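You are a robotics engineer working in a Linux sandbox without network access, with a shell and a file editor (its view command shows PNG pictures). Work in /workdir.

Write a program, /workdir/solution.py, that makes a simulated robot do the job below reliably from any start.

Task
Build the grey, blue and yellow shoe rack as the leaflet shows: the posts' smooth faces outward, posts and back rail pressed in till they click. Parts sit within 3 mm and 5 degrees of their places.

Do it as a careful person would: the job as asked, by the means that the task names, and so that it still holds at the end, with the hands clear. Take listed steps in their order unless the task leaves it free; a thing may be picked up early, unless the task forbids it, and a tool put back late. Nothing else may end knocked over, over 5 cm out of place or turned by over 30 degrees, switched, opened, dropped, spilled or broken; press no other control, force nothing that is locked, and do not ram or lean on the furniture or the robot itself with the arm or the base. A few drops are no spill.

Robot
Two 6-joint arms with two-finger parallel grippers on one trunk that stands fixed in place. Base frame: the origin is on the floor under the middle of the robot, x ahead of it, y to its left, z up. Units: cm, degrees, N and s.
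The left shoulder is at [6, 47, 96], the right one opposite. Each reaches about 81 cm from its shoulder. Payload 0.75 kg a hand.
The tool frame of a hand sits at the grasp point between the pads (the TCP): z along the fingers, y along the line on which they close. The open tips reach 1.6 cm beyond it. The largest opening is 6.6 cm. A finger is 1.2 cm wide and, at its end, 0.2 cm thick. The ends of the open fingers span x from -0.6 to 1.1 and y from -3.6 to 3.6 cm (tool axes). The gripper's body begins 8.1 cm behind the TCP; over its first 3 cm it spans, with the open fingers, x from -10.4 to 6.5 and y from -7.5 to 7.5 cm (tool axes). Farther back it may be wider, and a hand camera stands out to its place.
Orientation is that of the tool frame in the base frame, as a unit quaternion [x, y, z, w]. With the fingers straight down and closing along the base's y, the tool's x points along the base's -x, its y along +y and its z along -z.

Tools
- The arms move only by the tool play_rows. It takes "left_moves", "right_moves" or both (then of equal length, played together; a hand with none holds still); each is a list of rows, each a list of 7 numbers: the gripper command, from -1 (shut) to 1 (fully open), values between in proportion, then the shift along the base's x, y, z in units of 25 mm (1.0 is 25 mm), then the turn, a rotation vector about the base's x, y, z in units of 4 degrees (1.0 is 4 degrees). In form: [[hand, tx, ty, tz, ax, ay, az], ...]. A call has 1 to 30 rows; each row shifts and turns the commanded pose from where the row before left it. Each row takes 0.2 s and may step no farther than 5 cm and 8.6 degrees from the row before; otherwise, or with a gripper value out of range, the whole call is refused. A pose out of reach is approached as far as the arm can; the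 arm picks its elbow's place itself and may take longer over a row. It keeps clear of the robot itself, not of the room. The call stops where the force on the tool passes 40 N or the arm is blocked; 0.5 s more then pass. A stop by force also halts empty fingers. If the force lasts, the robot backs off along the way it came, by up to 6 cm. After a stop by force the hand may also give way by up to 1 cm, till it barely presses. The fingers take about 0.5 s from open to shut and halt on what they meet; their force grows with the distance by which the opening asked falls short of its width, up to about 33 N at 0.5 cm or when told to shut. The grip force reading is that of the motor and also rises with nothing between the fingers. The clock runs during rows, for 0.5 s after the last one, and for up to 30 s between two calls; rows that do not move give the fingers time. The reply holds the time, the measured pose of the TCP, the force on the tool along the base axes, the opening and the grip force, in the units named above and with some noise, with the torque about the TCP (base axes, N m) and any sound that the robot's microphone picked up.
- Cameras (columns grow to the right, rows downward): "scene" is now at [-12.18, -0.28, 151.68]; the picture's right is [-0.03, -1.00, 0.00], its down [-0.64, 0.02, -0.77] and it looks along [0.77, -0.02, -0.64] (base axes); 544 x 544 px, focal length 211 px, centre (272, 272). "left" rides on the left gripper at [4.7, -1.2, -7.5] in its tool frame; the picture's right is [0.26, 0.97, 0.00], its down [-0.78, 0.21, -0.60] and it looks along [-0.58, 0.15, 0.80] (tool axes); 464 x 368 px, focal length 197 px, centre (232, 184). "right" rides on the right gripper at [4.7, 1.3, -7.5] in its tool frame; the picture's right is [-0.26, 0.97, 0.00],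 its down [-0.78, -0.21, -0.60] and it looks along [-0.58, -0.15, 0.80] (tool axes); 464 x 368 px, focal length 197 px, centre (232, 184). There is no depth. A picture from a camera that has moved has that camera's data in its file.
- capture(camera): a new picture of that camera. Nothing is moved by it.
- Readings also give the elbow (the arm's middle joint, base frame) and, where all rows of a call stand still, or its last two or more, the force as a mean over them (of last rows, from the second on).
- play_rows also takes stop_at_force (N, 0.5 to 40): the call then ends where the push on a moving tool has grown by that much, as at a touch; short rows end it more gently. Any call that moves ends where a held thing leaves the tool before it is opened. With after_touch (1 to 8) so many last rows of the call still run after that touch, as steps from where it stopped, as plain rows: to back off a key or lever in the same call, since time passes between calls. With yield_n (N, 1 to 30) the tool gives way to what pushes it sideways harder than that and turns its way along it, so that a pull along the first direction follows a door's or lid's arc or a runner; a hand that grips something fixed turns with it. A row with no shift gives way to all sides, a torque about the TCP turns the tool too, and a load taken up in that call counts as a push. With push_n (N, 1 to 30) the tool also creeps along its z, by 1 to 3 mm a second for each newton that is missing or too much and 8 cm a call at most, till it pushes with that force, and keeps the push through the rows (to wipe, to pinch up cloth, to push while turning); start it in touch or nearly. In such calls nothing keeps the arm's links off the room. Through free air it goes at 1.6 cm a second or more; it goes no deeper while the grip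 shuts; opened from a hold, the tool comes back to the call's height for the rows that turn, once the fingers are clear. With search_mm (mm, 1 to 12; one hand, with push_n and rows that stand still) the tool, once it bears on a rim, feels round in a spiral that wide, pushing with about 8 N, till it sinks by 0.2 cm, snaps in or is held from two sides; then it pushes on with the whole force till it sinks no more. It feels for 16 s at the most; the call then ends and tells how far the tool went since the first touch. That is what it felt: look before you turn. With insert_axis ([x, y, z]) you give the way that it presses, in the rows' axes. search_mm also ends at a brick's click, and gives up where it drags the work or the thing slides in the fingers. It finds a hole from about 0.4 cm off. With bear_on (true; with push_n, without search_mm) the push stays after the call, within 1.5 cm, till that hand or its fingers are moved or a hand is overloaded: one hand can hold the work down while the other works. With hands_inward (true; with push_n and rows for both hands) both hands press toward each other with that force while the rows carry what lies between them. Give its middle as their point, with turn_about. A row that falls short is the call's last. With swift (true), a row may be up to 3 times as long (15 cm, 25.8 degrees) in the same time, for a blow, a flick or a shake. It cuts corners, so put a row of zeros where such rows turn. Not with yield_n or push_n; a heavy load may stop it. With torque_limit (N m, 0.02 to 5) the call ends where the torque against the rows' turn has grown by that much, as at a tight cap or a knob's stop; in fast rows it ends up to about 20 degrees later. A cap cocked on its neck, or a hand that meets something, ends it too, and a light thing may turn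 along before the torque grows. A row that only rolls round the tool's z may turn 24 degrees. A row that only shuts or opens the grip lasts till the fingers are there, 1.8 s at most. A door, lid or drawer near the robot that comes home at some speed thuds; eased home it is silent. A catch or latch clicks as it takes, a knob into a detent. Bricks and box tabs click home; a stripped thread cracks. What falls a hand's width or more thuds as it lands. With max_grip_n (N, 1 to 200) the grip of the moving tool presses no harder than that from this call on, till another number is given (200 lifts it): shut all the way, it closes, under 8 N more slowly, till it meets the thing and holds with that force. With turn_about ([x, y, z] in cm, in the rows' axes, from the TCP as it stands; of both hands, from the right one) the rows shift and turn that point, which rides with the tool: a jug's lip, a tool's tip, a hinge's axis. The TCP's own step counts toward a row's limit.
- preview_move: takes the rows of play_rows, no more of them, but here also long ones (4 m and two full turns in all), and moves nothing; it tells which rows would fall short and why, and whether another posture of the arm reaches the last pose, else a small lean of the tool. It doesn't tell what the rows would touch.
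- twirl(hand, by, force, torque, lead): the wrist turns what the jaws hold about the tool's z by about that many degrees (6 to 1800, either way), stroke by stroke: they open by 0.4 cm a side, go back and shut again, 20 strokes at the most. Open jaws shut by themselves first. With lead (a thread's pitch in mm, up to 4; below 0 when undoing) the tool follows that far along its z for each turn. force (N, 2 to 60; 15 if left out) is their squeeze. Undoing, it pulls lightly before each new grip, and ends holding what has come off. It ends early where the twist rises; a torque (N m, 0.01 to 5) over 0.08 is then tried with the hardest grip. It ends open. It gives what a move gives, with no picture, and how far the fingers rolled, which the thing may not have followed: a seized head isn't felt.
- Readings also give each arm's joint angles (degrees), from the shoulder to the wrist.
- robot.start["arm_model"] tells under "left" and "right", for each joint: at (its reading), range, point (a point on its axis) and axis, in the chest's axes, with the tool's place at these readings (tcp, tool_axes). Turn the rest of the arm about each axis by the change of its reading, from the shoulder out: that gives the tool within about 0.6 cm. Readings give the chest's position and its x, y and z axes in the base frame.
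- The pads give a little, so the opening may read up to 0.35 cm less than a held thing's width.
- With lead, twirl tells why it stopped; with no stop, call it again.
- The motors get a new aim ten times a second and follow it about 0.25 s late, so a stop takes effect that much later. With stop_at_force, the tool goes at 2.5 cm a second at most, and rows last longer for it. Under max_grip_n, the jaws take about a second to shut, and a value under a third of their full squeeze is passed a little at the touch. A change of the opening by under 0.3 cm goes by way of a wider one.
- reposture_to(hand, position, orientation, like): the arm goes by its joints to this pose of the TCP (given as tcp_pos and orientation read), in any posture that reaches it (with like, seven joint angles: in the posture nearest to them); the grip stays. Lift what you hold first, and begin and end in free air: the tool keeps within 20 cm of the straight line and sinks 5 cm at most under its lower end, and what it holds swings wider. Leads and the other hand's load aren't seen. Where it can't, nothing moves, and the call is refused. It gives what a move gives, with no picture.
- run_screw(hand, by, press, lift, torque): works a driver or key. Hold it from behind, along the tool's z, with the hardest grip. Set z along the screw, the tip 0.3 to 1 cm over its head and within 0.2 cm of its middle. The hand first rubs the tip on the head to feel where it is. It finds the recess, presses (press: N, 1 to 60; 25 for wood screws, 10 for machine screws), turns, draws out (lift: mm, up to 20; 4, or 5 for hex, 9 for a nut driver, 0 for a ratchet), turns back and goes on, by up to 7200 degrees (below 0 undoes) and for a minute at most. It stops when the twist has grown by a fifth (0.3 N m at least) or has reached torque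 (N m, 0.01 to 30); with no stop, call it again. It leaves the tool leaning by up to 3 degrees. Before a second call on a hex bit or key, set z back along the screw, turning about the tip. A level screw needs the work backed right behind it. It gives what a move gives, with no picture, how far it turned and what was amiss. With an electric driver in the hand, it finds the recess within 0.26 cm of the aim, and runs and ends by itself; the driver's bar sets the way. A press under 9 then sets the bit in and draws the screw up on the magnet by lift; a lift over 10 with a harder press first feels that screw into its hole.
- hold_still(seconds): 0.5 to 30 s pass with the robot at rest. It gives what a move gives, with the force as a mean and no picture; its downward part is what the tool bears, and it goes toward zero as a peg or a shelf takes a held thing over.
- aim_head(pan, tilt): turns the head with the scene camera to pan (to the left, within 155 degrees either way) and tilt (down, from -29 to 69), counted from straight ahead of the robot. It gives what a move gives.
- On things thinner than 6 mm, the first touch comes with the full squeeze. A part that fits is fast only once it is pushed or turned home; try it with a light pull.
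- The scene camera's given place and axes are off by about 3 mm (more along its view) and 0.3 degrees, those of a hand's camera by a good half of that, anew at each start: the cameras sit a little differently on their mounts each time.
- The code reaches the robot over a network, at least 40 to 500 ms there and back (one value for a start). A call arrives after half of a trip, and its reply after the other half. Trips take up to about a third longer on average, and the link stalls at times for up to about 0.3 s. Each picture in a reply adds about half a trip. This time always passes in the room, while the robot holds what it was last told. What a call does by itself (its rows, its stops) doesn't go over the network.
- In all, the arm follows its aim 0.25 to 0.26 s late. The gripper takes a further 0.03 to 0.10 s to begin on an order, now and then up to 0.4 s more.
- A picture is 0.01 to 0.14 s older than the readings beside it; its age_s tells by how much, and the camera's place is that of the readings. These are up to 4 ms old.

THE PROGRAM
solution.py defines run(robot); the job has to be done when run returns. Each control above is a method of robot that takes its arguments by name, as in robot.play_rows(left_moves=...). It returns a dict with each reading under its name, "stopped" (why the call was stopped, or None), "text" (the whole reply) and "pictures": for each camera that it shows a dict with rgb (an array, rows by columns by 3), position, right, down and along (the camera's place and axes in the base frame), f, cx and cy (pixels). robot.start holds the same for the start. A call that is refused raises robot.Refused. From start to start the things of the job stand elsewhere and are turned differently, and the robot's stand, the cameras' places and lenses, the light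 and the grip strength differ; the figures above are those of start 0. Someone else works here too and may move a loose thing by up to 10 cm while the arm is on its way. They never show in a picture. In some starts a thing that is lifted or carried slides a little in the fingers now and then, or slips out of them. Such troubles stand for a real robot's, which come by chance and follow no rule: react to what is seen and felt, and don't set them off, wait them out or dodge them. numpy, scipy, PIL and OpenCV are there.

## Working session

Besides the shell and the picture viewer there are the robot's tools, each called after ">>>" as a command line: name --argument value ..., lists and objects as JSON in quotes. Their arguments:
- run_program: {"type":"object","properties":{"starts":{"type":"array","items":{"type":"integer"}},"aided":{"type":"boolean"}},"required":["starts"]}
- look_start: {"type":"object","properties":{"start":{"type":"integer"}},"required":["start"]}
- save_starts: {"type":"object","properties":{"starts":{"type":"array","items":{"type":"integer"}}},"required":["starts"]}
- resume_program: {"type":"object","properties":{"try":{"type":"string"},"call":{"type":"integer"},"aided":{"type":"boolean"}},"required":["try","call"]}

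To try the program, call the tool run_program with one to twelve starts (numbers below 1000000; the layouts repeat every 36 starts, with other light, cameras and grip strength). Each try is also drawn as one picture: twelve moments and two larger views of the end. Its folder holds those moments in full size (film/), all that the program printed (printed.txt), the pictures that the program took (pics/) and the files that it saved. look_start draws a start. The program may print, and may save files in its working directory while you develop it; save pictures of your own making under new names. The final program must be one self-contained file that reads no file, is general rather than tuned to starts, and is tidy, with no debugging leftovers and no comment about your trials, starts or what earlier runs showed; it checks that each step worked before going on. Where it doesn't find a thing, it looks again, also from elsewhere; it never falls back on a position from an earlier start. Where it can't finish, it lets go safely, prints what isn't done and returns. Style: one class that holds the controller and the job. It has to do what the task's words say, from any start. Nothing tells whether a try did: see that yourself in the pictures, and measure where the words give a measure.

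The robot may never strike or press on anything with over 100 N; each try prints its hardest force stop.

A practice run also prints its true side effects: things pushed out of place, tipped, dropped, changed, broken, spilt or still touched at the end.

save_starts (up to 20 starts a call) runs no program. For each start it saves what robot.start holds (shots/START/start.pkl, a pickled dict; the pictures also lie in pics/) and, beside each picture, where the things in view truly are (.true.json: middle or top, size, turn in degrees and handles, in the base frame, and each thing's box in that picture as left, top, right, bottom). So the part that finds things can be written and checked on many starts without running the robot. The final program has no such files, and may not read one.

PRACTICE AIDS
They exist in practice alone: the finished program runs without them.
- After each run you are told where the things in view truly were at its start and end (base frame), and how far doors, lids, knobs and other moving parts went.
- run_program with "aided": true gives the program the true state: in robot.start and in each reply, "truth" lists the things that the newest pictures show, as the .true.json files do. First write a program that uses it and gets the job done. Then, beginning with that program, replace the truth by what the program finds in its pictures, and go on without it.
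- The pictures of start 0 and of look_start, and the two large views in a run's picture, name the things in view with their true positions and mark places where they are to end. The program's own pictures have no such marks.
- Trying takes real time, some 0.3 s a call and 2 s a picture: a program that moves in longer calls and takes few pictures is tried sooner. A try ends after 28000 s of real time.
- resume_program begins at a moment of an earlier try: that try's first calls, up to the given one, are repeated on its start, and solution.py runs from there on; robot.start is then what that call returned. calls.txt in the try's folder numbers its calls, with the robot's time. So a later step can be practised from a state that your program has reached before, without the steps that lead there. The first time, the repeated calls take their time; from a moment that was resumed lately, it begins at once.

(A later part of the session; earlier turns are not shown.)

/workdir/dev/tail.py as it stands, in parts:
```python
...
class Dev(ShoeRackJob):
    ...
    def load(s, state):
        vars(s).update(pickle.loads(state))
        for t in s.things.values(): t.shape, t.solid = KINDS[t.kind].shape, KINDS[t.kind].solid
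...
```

```bash
cd /workdir && cat src/i_survey.py src/j_find.py; echo ------; cat dev/tail.py; echo -----; cat dev/x9.py dev/x7.py dev/x8.py dev/x6.py
```

```text
    # ------------------------------------------------------------ finding things

    def fit(self, views, thing, T, cov):
        """Fit a thing to several pictures at once, near a pose. Gives the pose, and how well it explains them."""
        pivot = apply(T, thing.middle)
        sights = [Rec(view=view, body=thing, T=T, expected=T, pivot=pivot) for view in views]
        cov = np.kron(np.ones((len(views), len(views))), cov) + np.kron(np.eye(len(views)), spread(0.12, 0.2))
        search(sights, cov, self.rng)
        refine(sights, cov)
        counts = np.array([s.count for s in sights])
        return Rec(T=sights[counts.argmax()].T, count=counts.sum(), support=counts @ [s.support for s in sights] / max(counts.sum(), 1),
                   holes=sum(s.holes for s in sights), sights=sights)

    def learn_grey(self, view, T):
        """Take the camera's idea of grey from the top of the grey shelf at pose T."""
        points = apply(T, [(x, y, 0) for x in range(-7, 8) for y in range(-7, 8)])
        points = points[in_sight(view, points, ['grey shelf'])]
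        if len(points) > 40:
            view.eye.grey = np.median(lookup(view.rgb, pixels(view, apply(inv(view.T), points))), 0)
            view.eye.taught = True
            paint(view, view.eye.grey)

    def find_board(self, view):
        """The board is found by the two shelves that stand at its ends, and the grey shelf on it."""
        board, base = self.board, self.base
        blue, yellow = (biggest_patch(view, colour, TABLE + 14, (20, -80), (85, 80)) for colour in ('blue', 'yellow'))
        yaw = np.degrees(np.arctan2(yellow[0] - blue[0], blue[1] - yellow[1]))
        self.put(board, None, upright(*(blue + yellow)[:2] / 2, TABLE + 0.9, yaw) @ frame((4, 0, 0)), spread((2.5, 2.5, 0.05), (0.05, 0.05, 3)))
        standing = [board, self.things['blue shelf'], self.things['yellow shelf']]
        if min(s.support for s in self.sight(view, standing)) < 0.55:
            raise Trouble('the board is not to be seen')
        for thing in standing:
            thing.known = True
        middle = biggest_patch(view, 'grey', TABLE + 2.6, board.T[:2, 3] - (17, 22), board.T[:2, 3] + (17, 22))
        self.cast_screens(view)
        self.learn_grey(view, frame(middle))
        fits = [self.fit([view], base, upright(*middle, yaw), spread((1.5, 1.5, 0.03), (0.03, 0.03, 7))) for yaw in range(0, 180, 15)]
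        best = max(fits, key=lambda fit: fit.support)
        if best.support < 0.55:
            raise Trouble('the grey shelf is not to be seen')
        self.put(base, None, best.T, spread((0.4, 0.4, 0.05), (0.05, 0.05, 1.5)))
        base.known = True
        self.orient_base([view])

    def orient_base(self, views):
        """Tell the grey shelf's back from its other sides by the holes."""
        base = self.base
        fits = [self.fit(views, base, base.T @ upright(0, 0, 0, yaw), spread((0.3, 0.3, 0.05), (0.05, 0.05, 1))) for yaw in (0, 90, 180, 270)]
        self.log('orient', *['%.2f/%.2f' % (fit.support, fit.holes[0] / max(fit.holes[1], 1)) for fit in fits])
        best = max(fits, key=lambda fit: fit.support + fit.holes[0] / max(fit.holes[1], 1))
        if best is not fits[0]:
            self.put(base, None, best.T, spread((0.3, 0.3, 0.05), (0.05, 0.05, 1)))

    def view_of(self, hand, spot, near=26.0, steep=0.8):
        """A hand's picture of the table round a spot, from a new side, with the camera's pose fixed by known things."""
        points = spot + np.array([(x, y, 0) for x in (-10, 0, 10) for y in (-10, 0, 10)]) * near / 26
        before = unit(spot - self.pose(self.eyes[hand])[:3, 3])
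        self.travel(hand, self.viewpoint(hand, points, ['grey shelf'], near, 0.7 * before, steep=steep))
        view = self.snap(hand)
        if not view.eye.taught:
            self.learn_grey(view, self.base.T)
        self.sight(view, self.landmarks(view, []) + [self.board])
        self.cast_screens(view)
        return view

    def overview(self):
        """Move the arms out of the head's view and find the board."""
        for hand, arm in self.arms.items():
            self.slide(hand, moved(arm.T, max(111 - arm.T[2, 3], 1) * EZ), 3)
        for hand in SIDES:
            self.park(hand)
        for pan, tilt in ((0, 50), (12, 42), (-12, 58)):
            self.take_in(self.robot.aim_head(pan=pan, tilt=tilt))
            try:
                view = self.snap('scene')
                self.find_board(view)
                return view
            except Trouble as trouble:
                last = trouble
        raise last

    def survey(self):
        views = [self.overview()]
        self.unseen = TABLE + 17
        spots = {'left': ((-4, 4), (-4, 22), (-4, -10)), 'right': ((-4, -4), (-6, -26), (-6, -26), (18, -25), (0, -54))}
        for hand in SIDES:
            views += [self.view_of(hand, apply(self.board.T, (x, y, 2))) for x, y in spots[hand]]
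            self.park(hand)
        views[0].T = self.pose(views[0].eye)
        self.orient_base(views)
        return views

    def evidence(self, view, colour):
        """Per pixel, how much speaks for (to 1) or against (to -1) an unknown part of that colour."""
        kit = np.maximum.reduce([view.colours[name] for name in ('grey', 'blue', 'yellow')])
        value = 1.3 * view.colours[colour] + 0.7 * kit - 1
        covered = np.zeros(value.shape, np.uint8)
        for thing in self.things.values():
            if thing.known and thing.colour == colour and thing is not self.base:
                covered |= silhouette(view, thing.shape, self.pose(thing))
        if colour == 'grey':
            # On the grey shelf a grey part shows only by its shading.
            whole = silhouette(view, self.base.shape, self.base.T)
            top = cv2.erode(silhouette(view, mesh([block(-11.6, 11.6, -11.8, 11.8, -0.1, 0)]), self.base.T), np.ones((3, 3))) * view.free > 0
            value[cv2.dilate(whole, np.ones((3, 3))) > 0] = 0
            if top.any():
                shade = cv2.GaussianBlur(view.image[..., 1], (0, 0), 1)
                odd = cv2.dilate(ramp(np.abs(shade / np.median(shade[top]) - 1), 0.04, 0.09), np.ones((3, 3)))
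                value[top] = (1.6 * odd * view.colours['grey'] - 0.6)[top]
        return cv2.dilate(value, np.ones((2, 2) if view.eye.parent is None else (4, 4))) * view.free * (1 - cv2.dilate(covered, np.ones((7, 7))))

    def unexplained(self, views, colour):
        """Over a grid of the space above the table: how surely something of that colour is there that isn't known."""
        grid = np.mgrid[-27:42, -68:48, 0:17].transpose(1, 2, 3, 0)
        points, volume = apply(self.board.T, grid.reshape(-1, 3)), np.full(grid.shape[:3], -0.5)
        values = []
        for view in views:
            X = apply(inv(view.T), points)
            uv = pixels(view, X).reshape(len(grid), -1, 2)
            values.append((lookup(self.evidence(view, colour), uv) * inside(view, uv, 1)).reshape(-1) * (X[:, 2] > 5))
        some = np.flatnonzero((np.maximum(values, 0).sum(0) > 0.8) & (points[:, 0] > 22))
        some = some[clearance(points[some, None], 0, joined([self.keep_out(), *self.solids(SIDES).values()]), 1) > -0.4] if len(some) else some
        some = some[np.argsort(-np.sum(values, 0)[some])[:4000]]
        if len(some):
            values = np.array([value[some] * in_sight(view, points[some]) for view, value in zip(views, values)])
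            volume.flat[some] = np.maximum((values + np.minimum(values, 0)).sum(0) / (np.abs(values).sum(0) + 1), -0.5)
        return gaussian_filter(volume, 0.5), self.board.T @ frame(grid[0, 0, 0])

    def clearest(self, views, thing, T, count):
        """The views that show most of a thing at a pose."""
        points = apply(T, thing.shape.V[::7])
        merits = [in_sight(view, points, [thing.name]).mean() ** 2 / max(norm(view.T[:3, 3] - points.mean(0)), 22) for view in views]
        return [views[k] for k in np.argsort(merits)[::-1][:count]]

    def turned_fits(self, views, thing, spine):
        """Fits of a long part that lies along the z axis of spine: either end first, and rolled every way."""
        back = inv(KINDS[thing.kind].spine)
        poses = [spine @ frame(rotation=rot((flip, 0, 0)) @ rot((0, 0, roll))) @ back for flip in (0, 180) for roll in range(0, 360, 45)]
        views, axes = self.clearest(views, thing, poses[0], 4), np.kron(np.eye(2), spine[:3, :3])
        fits = [self.fit(views[:3], thing, T, axes @ spread((0.7, 0.7, 1.0), (5, 5, 14)) @ axes.T) for T in poses]
        fits = sorted(fits, key=lambda fit: -fit.support)[:5]
        fits = [self.fit(views, thing, fit.T, axes @ spread(0.3, (2, 2, 8)) @ axes.T) for fit in fits]
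        return sorted(fits, key=lambda fit: -fit.support)
------


# ================================================================ development aids
import pickle, time, os, traceback
np.set_printoptions(precision=2, suppress=True, linewidth=170)
cv2.setNumThreads(1)
DOWN = np.diag([-1., 1, -1])


class Recorder:
    def __init__(s, robot):
        s.robot, s.start, s.calls, s.Refused = robot, robot.start, [], robot.Refused
        s.truth = {}; s.alltruth = []; s.note(robot.start)
    def note(s, r):
        if r.get('truth'):
            s.truth = r['truth']
            for t in s.truth:
                if 'centre' in t and not any(t['name'] == u['name'] and norm(np.subtract(t['centre'], u['centre'])) < .3 for u in s.alltruth): s.alltruth.append(t)
    def __getattr__(s, name):
        def call(**k):
            r = getattr(s.robot, name)(**k); s.note(r)
            s.calls.append((name, k, {a: ({c: {x: y for x, y in p.items() if x != 'rgb'} for c, p in b.items()} if a == 'pictures' else b) for a, b in r.items()}))
            return r
        return call


def extra(reply):
    return ' | '.join(l for l in reply['text'].split('\n') if not l.startswith(('left_', 'right_', 'chest', 'head pan', 'time_s', 'left joints', 'right joints')))


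def draw(v, items, sc=1, gam=0.8):
    im = (255 * (v.rgb[:, :, ::-1] / 255.) ** gam).astype(np.uint8)
    im[v.free < 0.5] //= 2
    im = cv2.resize(im, None, fx=sc, fy=sc, interpolation=cv2.INTER_CUBIC)
    for body, T, col in items:
        s = outline(v, body, T, 3 / sc); X, uv, n, _ = placed(v, T, s, np.zeros(3))
        p = np.round((uv[s.kind != 1] + 0.5) * sc - 0.5).astype(int); im[p[:, 1], p[:, 0]] = col
    return im


class Dev(ShoeRackJob):
    pics = True
    def __init__(s, robot):
        s.seen = []; s.t0 = time.process_time(); s.view_items = None
        s.states = {}; s.n0 = 0
        if s.resume:
            s.robot, s.rng = Recorder(robot), np.random.default_rng(1); s.n0 = s.resume[1]
            s.load(pickle.load(open('/workdir/runs/%s/log.pkl' % s.resume[0], 'rb'))['states'][s.resume[1]]); s.reply = robot.start
        else: super().__init__(Recorder(robot))
    resume = None
    def state(s):
        keep = {k: v for k, v in vars(s).items() if k not in ('robot', 'rng', 'seen', 't0', 'view_items', 'states', 'n0', 'reply', 'log')}
        heavy = [(n, {k: vars(n).pop(k) for k in ('shape', 'solid', 'picture') if k in vars(n)}) for n in s.nodes]
        out = pickle.dumps(keep)
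        for n, h in heavy: vars(n).update(h)
        return out
    def load(s, state):
        vars(s).update(pickle.loads(state))
        for t in s.things.values(): t.shape, t.solid = KINDS[t.kind].shape, KINDS[t.kind].solid
    def mark(s, *a):
        s.states[s.n()] = s.state(); s.log('MARK', *a)
    def n(s): return len(s.robot.calls) + s.n0
    def sight(s, view, things, *a, **k):
        out = super().sight(view, things, *a, **k)
        arm = view.eye.parent
        s.seen.append(dict(n=s.n(), cam=view.eye.name.split()[0], T=view.T, post=s.pose(view.eye), mount=view.eye.mount, grey=view.eye.grey,
                           arms={h: (a.q, a.side, a.width, a.held and a.held.name) for h, a in s.arms.items()},
                           sights=[dict(name=x.body.name, T=x.T, expected=x.expected, pivot=x.pivot, info=x.info, pull=x.pull, support=x.support, count=x.count, holes=x.holes) for x in out]))
        if s.pics:
            items = [(x.body, x.T, (0, 0, 255) if x.support >= .55 else (255, 0, 255)) for x in out]
            s.view_items = items + (s.view_items[1] if s.view_items and s.view_items[0] is view else []); im = draw(view, s.view_items); s.view_items = (view, s.view_items)
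            os.makedirs('dbg', exist_ok=True); cv2.imwrite('dbg/%03d.jpg' % s.n(), im, [cv2.IMWRITE_JPEG_QUALITY, 92])
        return out
    def log(s, *a):
        with open('notes.txt', 'a') as f: print('[%d]' % s.n(), *a, file=f)
    def look(s, camera, *things):
        s.states[-s.n() - 1] = (camera, [t.name for t in things], s.state())
        out = super().look(camera, *things)
        s.log('look', camera, *['%s n%d s%.2f d%s' % (x.body.name, x.count, x.support, twist_to(x.expected, x.T, x.pivot).round(1).tolist()) for x in out])
        return out
    def play(s, hand, rows, **o):
        r = super().play(hand, rows, **o)
        if extra(s.reply) or r: s.log('play', hand, o, r, extra(s.reply))
        return r
    def take(s, hand, thing, grip):
        g = grips_of(thing.kind); s.log('take', hand, thing.name, g.T[grip][:3, 3], g.T[grip][:3, 2], g.width[grip])
        super().take(hand, thing, grip); s.log('  width', s.arms[hand].width)
    def snap(s, camera):
        v = super().snap(camera)
        if s.pics: os.makedirs('dbg', exist_ok=True); cv2.imwrite('dbg/%03d.png' % s.n(), v.rgb[:, :, ::-1].astype(np.uint8))
        return v
    def dump(s):
        pickle.dump(dict(calls=s.robot.calls, seen=s.seen, states=s.states, n0=s.n0, things={n: s.pose(t) for n, t in s.things.items()}), open('log.pkl', 'wb'))
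        print('cpu %.0f s, %d calls, time %.0f' % (time.process_time() - s.t0, s.n(), s.reply['time_s']))
    def keep(s, views, name='views.pkl'):
        out = [dict(rgb=v.rgb.astype(np.uint8), free=v.free > .5, eye=v.eye.name.split()[0], **{k: getattr(v, k) for k in ('T', 'f', 'centre', 'size', 'screens')}) for v in views]
        pickle.dump(dict(views=out, state=s.state(), truth=s.robot.alltruth), open(name, 'wb'))


def run(robot):
    job = Exp(robot)
    try:
        job.go()
    except Exception:
        job.log(traceback.format_exc()[-1500:]); print(traceback.format_exc().split('\n')[-2])
    job.dump()
-----
class Exp(Dev):
    def go(s):
        views = s.survey(); s.keep(views)
        for t in list(s.robot.alltruth):
            if ('post' in t['name'] and t['tilt'] > 3) or 'rail' in t['name']:
                for k in range(2):
                    try: views.append(s.view_of('right', np.array(t['centre']), 20))
                    except Trouble as e: s.log(e)
        s.keep(views)
class Exp(Dev):
    resume = ('021_start39', 213)
    def go(s):
        T = s.things; shelf, blue = T['grey shelf'], T['blue shelf']; site = frame((0, 0, POST + THICK))
        hand = blue.parent.name; eye = other(hand); arm = s.arms[hand]
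        goal = lambda z, x=0, y=0, yaw=0: s.pose(shelf) @ site @ upright(x, y, z, yaw)
        tabs = np.array([(11.4, 11.9, 0), (-11.4, 11.9, 0), (12.1, -5.5, 0), (-12.1, -5.5, 0)])
        def rel():
            d = inv(goal(0)) @ s.pose(blue); return '%s %.1f %s' % (d[:2, 3].round(1), yaw_of(d), apply(d, tabs)[:, 2].round(1))
        def see(k=.6, d=.15): s.unsettle(blue, k); s.shaken(d); s.look(eye, shelf, blue)
        rng = np.random.default_rng(0)
        for k in range(21):
            off = rng.normal(size=3) * (.15, .15, .4); mode = k % 3
            s.settle(hand, goal(2, *off) @ inv(blue.T), .15, 2, blue.T[:3, 3]); see(.3, 0)
            s.slide(hand, goal(1.8, *off) @ inv(blue.T)); s.slide(hand, goal(1.2, *off) @ inv(blue.T), .2); a = rel(); p0 = s.pose(shelf)
            t = np.linspace(0, 1, 28)[1:]; r = .55 * np.sin(np.pi * t) ** .5
            if mode == 0: z = 1.2 - 1.3 * t; opt = {}
            elif mode == 1: z = 1.2 + 0 * t; opt = dict(push_n=2, insert_axis=[0, 0, -1])
            else: z = np.maximum(1.2 - 3 * t, .6); opt = {}
            path = [goal(z[i], off[0] + r[i] * np.cos(t[i] * 6 * np.pi), off[1] + r[i] * np.sin(t[i] * 6 * np.pi), off[2]) @ inv(blue.T) for i in range(len(t))]
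            s.follow(hand, joints_for(hand, np.array(path)), **opt); see()
            s.log('m%d' % mode, a, '->', rel(), 'rack', gap(p0, s.pose(shelf))[0].round(1)[:2], s.reply.get('heard') or '')
            s.slide(hand, moved(arm.T, (2.2 - (inv(goal(0)) @ s.pose(blue))[2, 3]) * EZ), .5); see()
class Exp(Dev):
    def rows_for(s, hand, path):
        arm = s.arms[hand]
        start, side, aims = arm.q, arm.side, [arm.q + FRICTION * arm.side]
        for before, q in zip([start, *path], path):
            side = np.clip(side + np.sign(q - before) * ramp(np.abs(q - before), 0.02, 0.1) * 2, -1, 1)
            aims.append(q + FRICTION * side)
        poses = links(hand, np.array(aims) - arm.terms[:6] - arm.terms[6:]).T
        arm.side = side
        return [np.r_[arm.grip, sh / 2.5, t / 4].tolist() for sh, t in (gap(A, B) for A, B in zip(poses, poses[1:]))]
    def tool(s, hand, p):
        out = unit((shoulder(hand) - p) * (1, 1, 0))
        z = leaning(25, -out); x = unit(np.cross(np.cross(z, out), z)) * -1
        x = -x if s.flip else x
        return frame(p - 1.6 * z, np.column_stack([x, np.cross(z, x), z]))
    flip = False
    def go(s):
        s.begin(); s.calibrate()
        shelf = s.things['grey shelf']
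        for trial, (force, width, turn) in enumerate([(3, 0, 45), (6, 0, 45), (3, 3, 45), (None, 0, 45)]):
            S = s.pose(shelf); W = s.pose(s.things['board']); c = S[:3, 3]; c2 = np.r_[apply(W, (0, .8, 0))[:2], c[2]] if trial else c
            paths = {}
            for hand in SIDES:
                t = np.linspace(0, 1, 25); a = np.radians(-90 * SIDES[hand] - turn / 2 + turn * t)
                P = c + t[:, None] * (c2 - c) + 9.5 * np.column_stack([np.cos(a), np.sin(a), 0 * a])
                best = None
                for s.flip in (False, True):
                    Ts = np.array([s.tool(hand, p) for p in P]); sl = slack(joints_for(hand, Ts)).min()
                    if best is None or sl > best[0]: best = sl, Ts, s.flip
                paths[hand] = best[1]; s.log(hand, best[0], best[2])
                s.set_grip(hand, width); s.travel(hand, frame(4 * EZ) @ paths[hand][0])
            for hand in SIDES:
                s.look(hand, shelf); s.slide(hand, frame(1 * EZ) @ paths[hand][0]); s.slide(hand, frame((-.0 if force else -.6) * EZ) @ paths[hand][0], .3)
            f0 = [s.arms[h].force.copy() for h in SIDES]
            opt = dict(push_n=force, insert_axis=[0, 0, -1]) if force else {}
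            rows = {h + '_moves': [np.r_[s.arms[h].grip, np.zeros(6)].tolist()] * 3 + s.rows_for(h, joints_for(h, frame((0 if force else -.6) * EZ) @ paths[h][1:])) for h in SIDES}
            try: s.take_in(s.robot.play_rows(**rows, **opt))
            except s.robot.Refused as e: s.log('refused', e)
            s.log('stroke', force, width, s.reply['stopped'], extra(s.reply), [(gap(paths[h][-1], s.arms[h].T)[0], s.arms[h].force) for h in SIDES], f0)
            for h in SIDES: s.slide(h, moved(s.arms[h].T, 6 * EZ))
            shelf.T = moved(S, c2 - c, (0, 0, turn * .8)); s.loosen(shelf, spread((1, 1, 0), (0, 0, 12)))
            s.look('scene', shelf); s.shaken(.5); s.look('left', shelf)
            s.log('turned', wrap(yaw_of(s.pose(shelf)) - yaw_of(S)), s.pose(shelf)[:3, 3] - c2, [(t['centre'], t['yaw']) for t in s.robot.truth if t['name'] == 'grey rack shelf'])
class Exp(Dev):
    def go(s):
        s.begin(); s.calibrate()
        T = s.things; shelf = T['grey shelf']
        for name, site in [('grey corner post 1', corner_site(1)), ('grey corner post 2', corner_site(-1)), ('grey side post 1', side_site(1)), ('grey side post 2', side_site(-1))]:
            s.mount(T[name], shelf, site); s.mark(name)
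        for h in SIDES: s.park(h)
        s.mark('parked')
        blue = T['blue shelf']; site = frame((0, 0, POST + THICK))
        goal = s.pose(shelf) @ site
        hand = s.fetch(blue, [goal, frame(4 * EZ) @ goal]); eye = other(hand)
        s.mark('fetched')
        s.park(eye); s.bring(blue, frame(6 * EZ) @ goal)
        pts = apply(goal, [(x, y, z) for x in (-12, 12) for y in (-5, 12) for z in (-3, 4)])
        s.watch(eye, pts, [shelf, blue]); s.watch(eye, pts, [shelf, blue])
        s.mark('hover')
```

```bash
cd /workdir && cat dev/off.py dev/fake.py dev/nt.sh dev/dv.py dev/plan.py; echo ----; cat /tmp/b.py; ls runs | tail -20; ls shots | head -50; df -h /workdir | tail -1
```

```text
import sys; exec(open('/workdir/dev/fake.py').read().split("if __name__")[0]); globals().update(G)
import time, glob, json
Dev.resume=None; os.makedirs('/tmp/fake',exist_ok=True)
def load(run):
    D=pickle.load(open(f'/workdir/runs/{run}/views.pkl','rb'))
    j=Dev(Fake(0)); j.pics=False; j.load(D['state']); j.log=lambda *a: print('   ',*a); views=[]
    for d in D['views']:
        rgb=d['rgb'].astype(np.float32)
        v=Rec(rgb=rgb,image=np.sqrt(rgb/255),free=d['free'].astype(np.float32),eye=j.eyes[d['eye']],**{k:d[k] for k in ('T','f','centre','size','screens')}); paint(v,v.eye.grey); views.append(v)
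    return j,views,D['truth']
def sheet(ims,cols,f='/tmp/m.png'):
    h,w=max(i.shape[0] for i in ims),max(i.shape[1] for i in ims); ims=[np.pad(i,((0,h-i.shape[0]),(0,w-i.shape[1]),(0,0))) for i in ims]
    while len(ims)%cols: ims.append(np.zeros_like(ims[0]))
    cv2.imwrite(f,np.vstack([np.hstack(ims[i:i+cols]) for i in range(0,len(ims),cols)]))
if __name__=='__main__':
    t_=time.time(); exec(open(sys.argv[1]).read()); print('%.1f s'%(time.time()-t_))
"""kinematic dry run with stale pictures: catches coding errors before using the simulator"""
import sys,pickle,json,numpy as np,os
G={}; exec(compile(open('/workdir/solution.py').read(),'solution.py','exec'),G)
Rot=G['Rotation']
class Fake:
    class Refused(Exception): pass
    def __init__(s,n):
        s.start=pickle.load(open(f'/workdir/shots/{n}/start.pkl','rb')); s.start['truth']=json.load(open(f'/workdir/shots/{n}/pics/000_scene.true.json'))['things']
        s.r={k:v for k,v in s.start.items() if k!='pictures'}; s.r['stopped']=None; s.r['text']=''
        s.mount={h:G['inv'](s.T(h))@G['camera_pose'](s.start['pictures'][h]) for h in ('left','right')}
    def T(s,h): return G['frame'](s.r[h+'_tcp_pos'],Rot.from_quat(s.r[h+'_orientation']).as_matrix())
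    def play_rows(s,**k):
        for h in ('left','right'):
            for row in k.get(h+'_moves',[]):
                assert np.linalg.norm(row[1:4])<=2 and np.linalg.norm(row[4:])<=2.15,row
                T=G['moved'](s.T(h),2.5*np.array(row[1:4]),4*np.array(row[4:]))
                s.r[h+'_tcp_pos']=T[:3,3]; s.r[h+'_orientation']=Rot.from_matrix(T[:3,:3]).as_quat(); s.r[h+'_width']=max((row[0]+1)*3.3,0.6); s.r['time_s']+=0.2
        return dict(s.r)
    def aim_head(s,**k): return dict(s.r)
    def hold_still(s,**k): return dict(s.r)
    def capture(s,camera):
        p=dict(s.start['pictures'][camera])
        if camera!='scene':
            C=s.T(camera)@s.mount[camera]; p.update(position=C[:3,3],right=C[:3,0],down=C[:3,1],along=C[:3,2])
        return {'pictures':{camera:p},'truth':[]}
if __name__=='__main__':
    os.makedirs('/tmp/fake',exist_ok=True); os.chdir('/tmp/fake')
    G['run'](Fake(int(sys.argv[1])))
#!/bin/bash
# nt.sh run-prefix [grep -v pattern]
for r in /workdir/runs/$1*; do echo "== $(basename $r)"; grep -v -E "${2:-] look|None $}" $r/notes.txt | sed 's/{.*}//; s/  */ /g' | cut -c1-${W:-140}; done
"""dv.py run n1,n2,... cols [zoom cx cy]: montage of debug pictures"""
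import cv2,sys,numpy as np,glob
ims=[]
for a in sys.argv[2].split(','):
    run,a=a.split(':') if ':' in a else (sys.argv[1],a)
    raw=a.endswith('r'); a=a.rstrip('r')
    f=f'/workdir/runs/{run}/dbg/{int(a):03d}.png' if raw else f'/workdir/runs/{run}/dbg/{int(a):03d}.jpg'
    im=cv2.imread(f)
    if im is None: print('no',f); continue
    if im.shape[0]>400: im=cv2.resize(im[110:326,136:408],(464,368),interpolation=cv2.INTER_CUBIC)
    else: im=np.ascontiguousarray(im[::-1,::-1])
    if len(sys.argv)>4:
        z=float(sys.argv[4]); c=(float(sys.argv[5]),float(sys.argv[6])) if len(sys.argv)>5 else (232,240)
        im=cv2.resize(cv2.getRectSubPix(im,(int(464/z),int(368/z)),c),(464,368),interpolation=cv2.INTER_CUBIC)
    cv2.putText(im,a,(5,20),0,0.6,(0,255,0),2); ims.append(im)
cols=int(sys.argv[3])
while len(ims)%cols: ims.append(np.zeros_like(ims[0]))
cv2.imwrite('/tmp/m.png',np.vstack([np.hstack(ims[i:i+cols]) for i in range(0,len(ims),cols)]))
import sys; exec(open('/workdir/dev/fake.py').read().split("if __name__")[0]); globals().update(G)
import time, itertools
Dev.resume=None; os.makedirs('/tmp/fake',exist_ok=True); os.chdir('/tmp/fake')
def show(j,th,plan):
    g=grips_of(th.kind); return '%.1f '%plan.cost+' > '.join('%s(%.0f,%.0f,%.0f|%s w%.0f)'%(h[0],*g.T[i][:3,3],' '.join('%.1f'%v for v in g.T[i][:3,2]),g.width[i]) for h,i,T in plan.steps)
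def setup(n,dx=-4,dy=0,yaw=90):
    j=Dev(Fake(n)); j.true_things(); W=j.pose(j.things['board']); base=j.things['grey shelf']
    base.T=W@upright(dx,np.clip(-W[1,3],-dy,dy),1.7,yaw)
    for c,x in (('grey',-10.46),('blue',.54)):
        for k,ys,yaw_,z in (('corner post',(-20.9,-29.9),-45,1.7),('side post',(21.45,30.45),-90,1.7)):
            for i,y in enumerate(ys):
                nm=f'{c} {k} {i+1}'; T=W@upright(x,y,z,yaw_)@frame((1.0 if k[0]=='c' else .38,0,0))
                if nm in j.things: j.things[nm].T=T
                else: j.add_thing(nm,k,c,T,spread(.1,1))
    T=W@upright(10.8,-26.3,3,-90)@frame((0,1.85,-1.53))
    if 'rail' in j.things: j.things['rail'].T=T
    else: j.add_thing('rail','rail','yellow',T,spread(.1,1))
    return j
def goals_for(th,T): return [T,T@leant(KINDS[th.kind].entries[0],.5)] if th.kind!='shelf' else [T,frame(3*EZ)@T]
def sim(n,verbose=False,**k):
    j=setup(n,**k); S=j.things['grey shelf'].T; out=[]; W=j.pose(j.things['board'])
    def do(names,sites):
        names=list(names); sites=list(sites)
        while names:
            best=None
            for nm in names:
                for i,T in enumerate(sites):
                    try: p=j.plan_grips(j.things[nm],goals_for(j.things[nm],T))
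                    except Trouble: continue
                    if best is None or p.cost<best[0].cost: best=p,nm,i
            if best is None: out.append('  --'); nm,i=names[0],0; verbose and print(' ',nm,'none')
            else: p,nm,i=best; out.append('%4.1f'%p.cost); verbose and print(' ',nm,(inv(W)@sites[i])[:2,3].round(),show(j,j.things[nm],p))
            j.things[nm].T=sites.pop(i); names.remove(nm)
    for c,nx in (('grey','blue'),('blue','yellow')):
        do([f'{c} corner post {i}' for i in (1,2)],[S@corner_site(s) for s in (1,-1)])
        do([f'{c} side post {i}' for i in (1,2)],[S@side_site(s) for s in (1,-1)])
        S=S@frame((0,0,14.83)); do([nx+' shelf'],[S])
    do(['rail'],[S@frame((0,DEEP,0))])
    print(n,W[:2,3].round(0),k,' '.join(out),flush=True)
if __name__=='__main__':
    t_=time.time(); exec(sys.argv[1]); print('%.1f s'%(time.time()-t_))
----
def distinct(F):
    out=[]
    for f in F:
        if all(norm(gap(f.T,g.T)[1])>25 for g in out): out.append(f)
    return out
def ribs(f):
    r=sum(ribs_agree(s.view,s.body,s.T) for s in f.sights); return 'r%+.0f'%(1000*r[0]/r[1]) if r[1] and f.sights[0].body.kind!='rail' else 'r-'
def tcentre(th,T):
    return apply(T,{'corner post':(-2.0,0,6.49),'side post':(-.38,0,6.49),'rail':(0,-1.85,1.53)}[th.kind])
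def cmp(j,th,T,tr):
    b=[t for t in tr if t['name']=='rack parts board'][0]; off=np.r_[j.board.T[:2,3]-b['centre'][:2],j.board.T[2,3]-74.9]
    c=tcentre(th,T)-off; t=min([t for t in tr if t['name'].replace('back ','') in th.name],key=lambda t:norm(c-t['centre']))
    return 'err %.1f tilt %.0f/%d'%(norm(c-t['centre']),tilt_of(T),t['tilt'])
def screens(j,V):
    for v in V: v.screens={**{k:s for k,s in v.screens.items() if k in SIDES},**j.solids(SIDES)}
if sys.argv[1]=='/tmp/b.py':
  for n in sys.argv[2].split(','):
    j,V,tr=load('024_start'+n); VA=V; V=V[:9]; print('==',n); screens(j,VA); out=[]
    for name,T in HOLDERS.items():
        th=j.things[name]
        if th.known: continue
        T=j.board.T@T; f=j.fit(j.clearest(V,th,T,4),th,T,spread(.15,1)); out.append('%.2f'%f.support)
        if f.support>.55: th.known=True; screens(j,VA); out[-1]+='(%s)'%cmp(j,th,T,tr).split()[1]
    print(*out)
    for th in j.things.values():
        if th.known: continue
        t0=time.time(); vol,O=j.unexplained(V,th.colour); m,w,sc=best_line(vol,KINDS[th.kind].length,j.rng); t1=time.time()
        w=O[:3,:3]@w; x=unit(np.cross(w,np.cross(EZ+.01*EX,w))); sp=frame(apply(O,m),np.column_stack([x,np.cross(w,x),w]))
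        F=distinct(j.turned_fits(VA,th,sp)); print(' ',th.name,'%.2f'%sc,m+(-27,-68,0),'|'.join('%.2f %s %s'%(f.support,ribs(f),cmp(j,th,f.T,tr)) for f in F[:3]),'%.1f+%.1fs'%(t1-t0,time.time()-t1))
        th.parent,th.T,th.known=None,F[0].T,True; screens(j,VA)
019_start3
019_start30
020_start3
020_start39
021_start39
022_start39
023_start3
023_start33
024_start0
024_start1
024_start10
024_start11
024_start12
024_start19
024_start20
024_start21
024_start5
024_start7
024_start8
024_start9
0
1
10
11
12
13
14
15
16
17
19
2
20
21
22
23
24
25
26
27
28
29
3
30
31
32
33
34
35
4
5
7
8
9
/dev/vda        252G  2.8G   79G   4% /
```

View /workdir/start0/pics/000_scene.png

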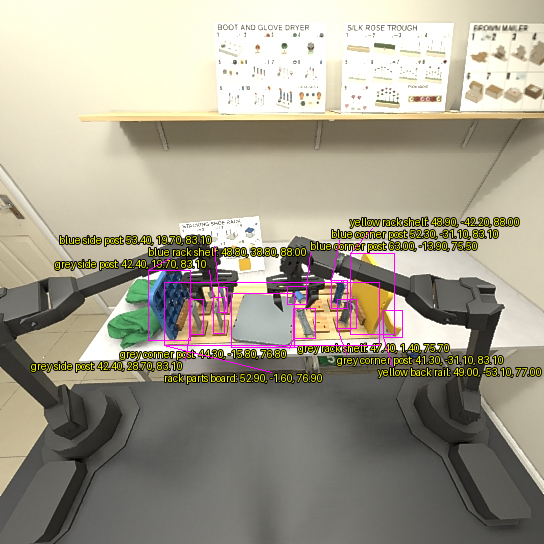

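```bash
cd /workdir && python3 - <<'E'
import json
for n in [0,1,2,4,5,7,8,9,10,11,12,15,16,19,20,21,22,23,25,26,27,28,29,30,31,32,34]:
    T={}
    for c in ('scene','left','right'):
        for t in json.load(open(f'shots/{n}/pics/000_{c}.true.json'))['things']:
            if 'centre' in t: T[(t['name'],tuple(t['centre']))]=t
    b=[t for t in T.values() if t['name']=='rack parts board'][0]; bx,by=b['centre'][:2]
    s=[t for t in T.values() if t['name']=='grey rack shelf'][0]
    out=['%d B(%.0f,%.0f) S(%.0f,%.0f,%d)'%(n,bx,by,s['centre'][0]-bx,s['centre'][1]-by,s['yaw'])]
    for t in T.values():
        if ('corner' in t['name'] and t['tilt']>3) or 'rail' in t['name']:
            out.append('%s(%.0f,%.0f,%.1f t%d y%d)'%(t['name'][0]+('R' if 'rail' in t['name'] else ''),t['centre'][0]-bx,t['centre'][1]-by,t['centre'][2]-74,t['tilt'],t['yaw']))
    print(*out)
E
```

```text
0 B(53,-2) S(-6,3,-99) g(-9,-14,2.8 t90 y-80) b(10,-12,1.5 t87 y119) yR(-4,-52,3.0 t0 y-6)
1 B(50,3) S(-3,5,91) g(-12,-36,2.8 t90 y95) b(-10,-15,2.8 t90 y101) yR(24,-22,3.0 t0 y84)
2 B(50,-4) S(0,-0,-91) b(-12,-36,2.8 t90 y97) yR(10,-27,3.9 t0 y-91)
4 B(51,4) S(2,2,-86) g(-10,-15,2.8 t90 y-84) b(-11,-23,4.5 t90 y36) yR(10,-27,3.9 t0 y-91)
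5 B(46,3) S(0,2,-85) b(-2,-36,8.9 t12 y-128) yR(16,-33,2.7 t90 y89)
7 B(46,-7) S(0,0,-90) g(17,-18,4.0 t107 y-136) yR(25,-18,3.0 t0 y114)
8 B(46,-1) S(1,3,-87) g(-6,-10,4.5 t90 y-4) g(-10,-36,2.9 t90 y-89) b(0,-8,4.5 t90 y5) yR(7,-25,3.9 t0 y82)
9 B(48,-6) S(-7,-1,178) b(0,-22,2.4 t89 y43) b(-12,-35,2.8 t90 y94) yR(20,-22,2.2 t98 y-80)
10 B(50,-7) S(1,4,91) g(-4,-11,4.1 t79 y18) g(-5,-30,4.5 t90 y-33) b(-16,-16,2.8 t90 y-50) yR(24,-18,3.0 t0 y82)
11 B(51,10) S(7,6,-177) g(-8,-7,1.1 t88 y-170) g(-7,-36,8.9 t14 y-126) yR(21,-31,2.2 t97 y-100)
12 B(47,-0) S(1,4,-173) g(-9,-16,2.9 t90 y94) b(1,-21,9.3 t9 y-88) b(-2,-30,4.5 t90 y-28) yR(11,-26,3.9 t0 y-88)
15 B(50,-6) S(3,3,-94) g(-4,-13,2.8 t90 y-95) yR(2,-50,3.0 t0 y5)
16 B(52,-1) S(0,0,-90) b(-20,-2,1.9 t90 y5) yR(10,-26,3.9 t0 y-90)
19 B(50,-7) S(1,2,171) g(3,-36,3.6 t83 y-91) b(-1,-35,4.1 t100 y90) yR(27,-24,3.0 t0 y62)
20 B(47,-9) S(-6,1,91) b(-4,-14,2.8 t90 y-90) b(-1,-30,4.5 t90 y12) yR(16,-31,2.7 t90 y92)
21 B(46,-2) S(7,0,-5) g(-9,-36,8.8 t19 y-130) b(0,-14,1.9 t87 y115) yR(31,-17,3.0 t0 y109)
22 B(48,-12) S(-2,3,92) g(8,-37,4.2 t77 y-88) b(-8,-16,2.9 t90 y92) b(8,-25,4.1 t90 y14) yR(18,-19,2.7 t90 y91)
23 B(46,-12) S(8,3,92) b(-19,-32,1.9 t90 y0) yR(10,-26,3.9 t0 y-90)
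25 B(53,-6) S(0,0,-87) g(-16,-26,3.1 t97 y12) g(-18,-34,2.8 t90 y71) b(2,-28,4.5 t90 y-147) b(-9,-36,3.7 t81 y103) yR(12,-26,3.9 t0 y-87)
26 B(52,-6) S(5,4,-169) g(-9,-15,2.8 t90 y-80) g(21,-30,1.9 t90 y-172) b(-15,-9,2.8 t90 y84) yR(11,-26,3.9 t0 y-89)
27 B(47,-6) S(0,0,-87) b(-0,-36,8.9 t15 y-136) yR(12,-26,3.9 t0 y-87)
28 B(46,-7) S(3,4,8) b(1,-30,4.5 t90 y-21) yR(19,-32,2.3 t74 y90)
29 B(48,-1) S(2,4,101) g(-15,-35,2.9 t89 y-90) b(-10,-35,3.9 t91 y86) yR(9,-27,3.9 t0 y-92)
30 B(48,-10) S(-6,1,90) b(-5,-10,4.5 t90 y14) yR(11,-26,3.9 t0 y-89)
31 B(45,-10) S(-6,2,88) g(-3,-37,9.0 t9 y-106) b(-11,-15,4.5 t90 y40) yR(25,-20,3.0 t0 y91)
32 B(53,-4) S(0,4,95) g(8,-36,8.9 t13 y-143) b(-4,-51,1.9 t90 y123) yR(22,-31,2.2 t98 y-107)
34 B(44,5) S(0,0,-92) b(-10,-35,2.8 t90 y88) yR(9,-27,3.9 t0 y-92)
```

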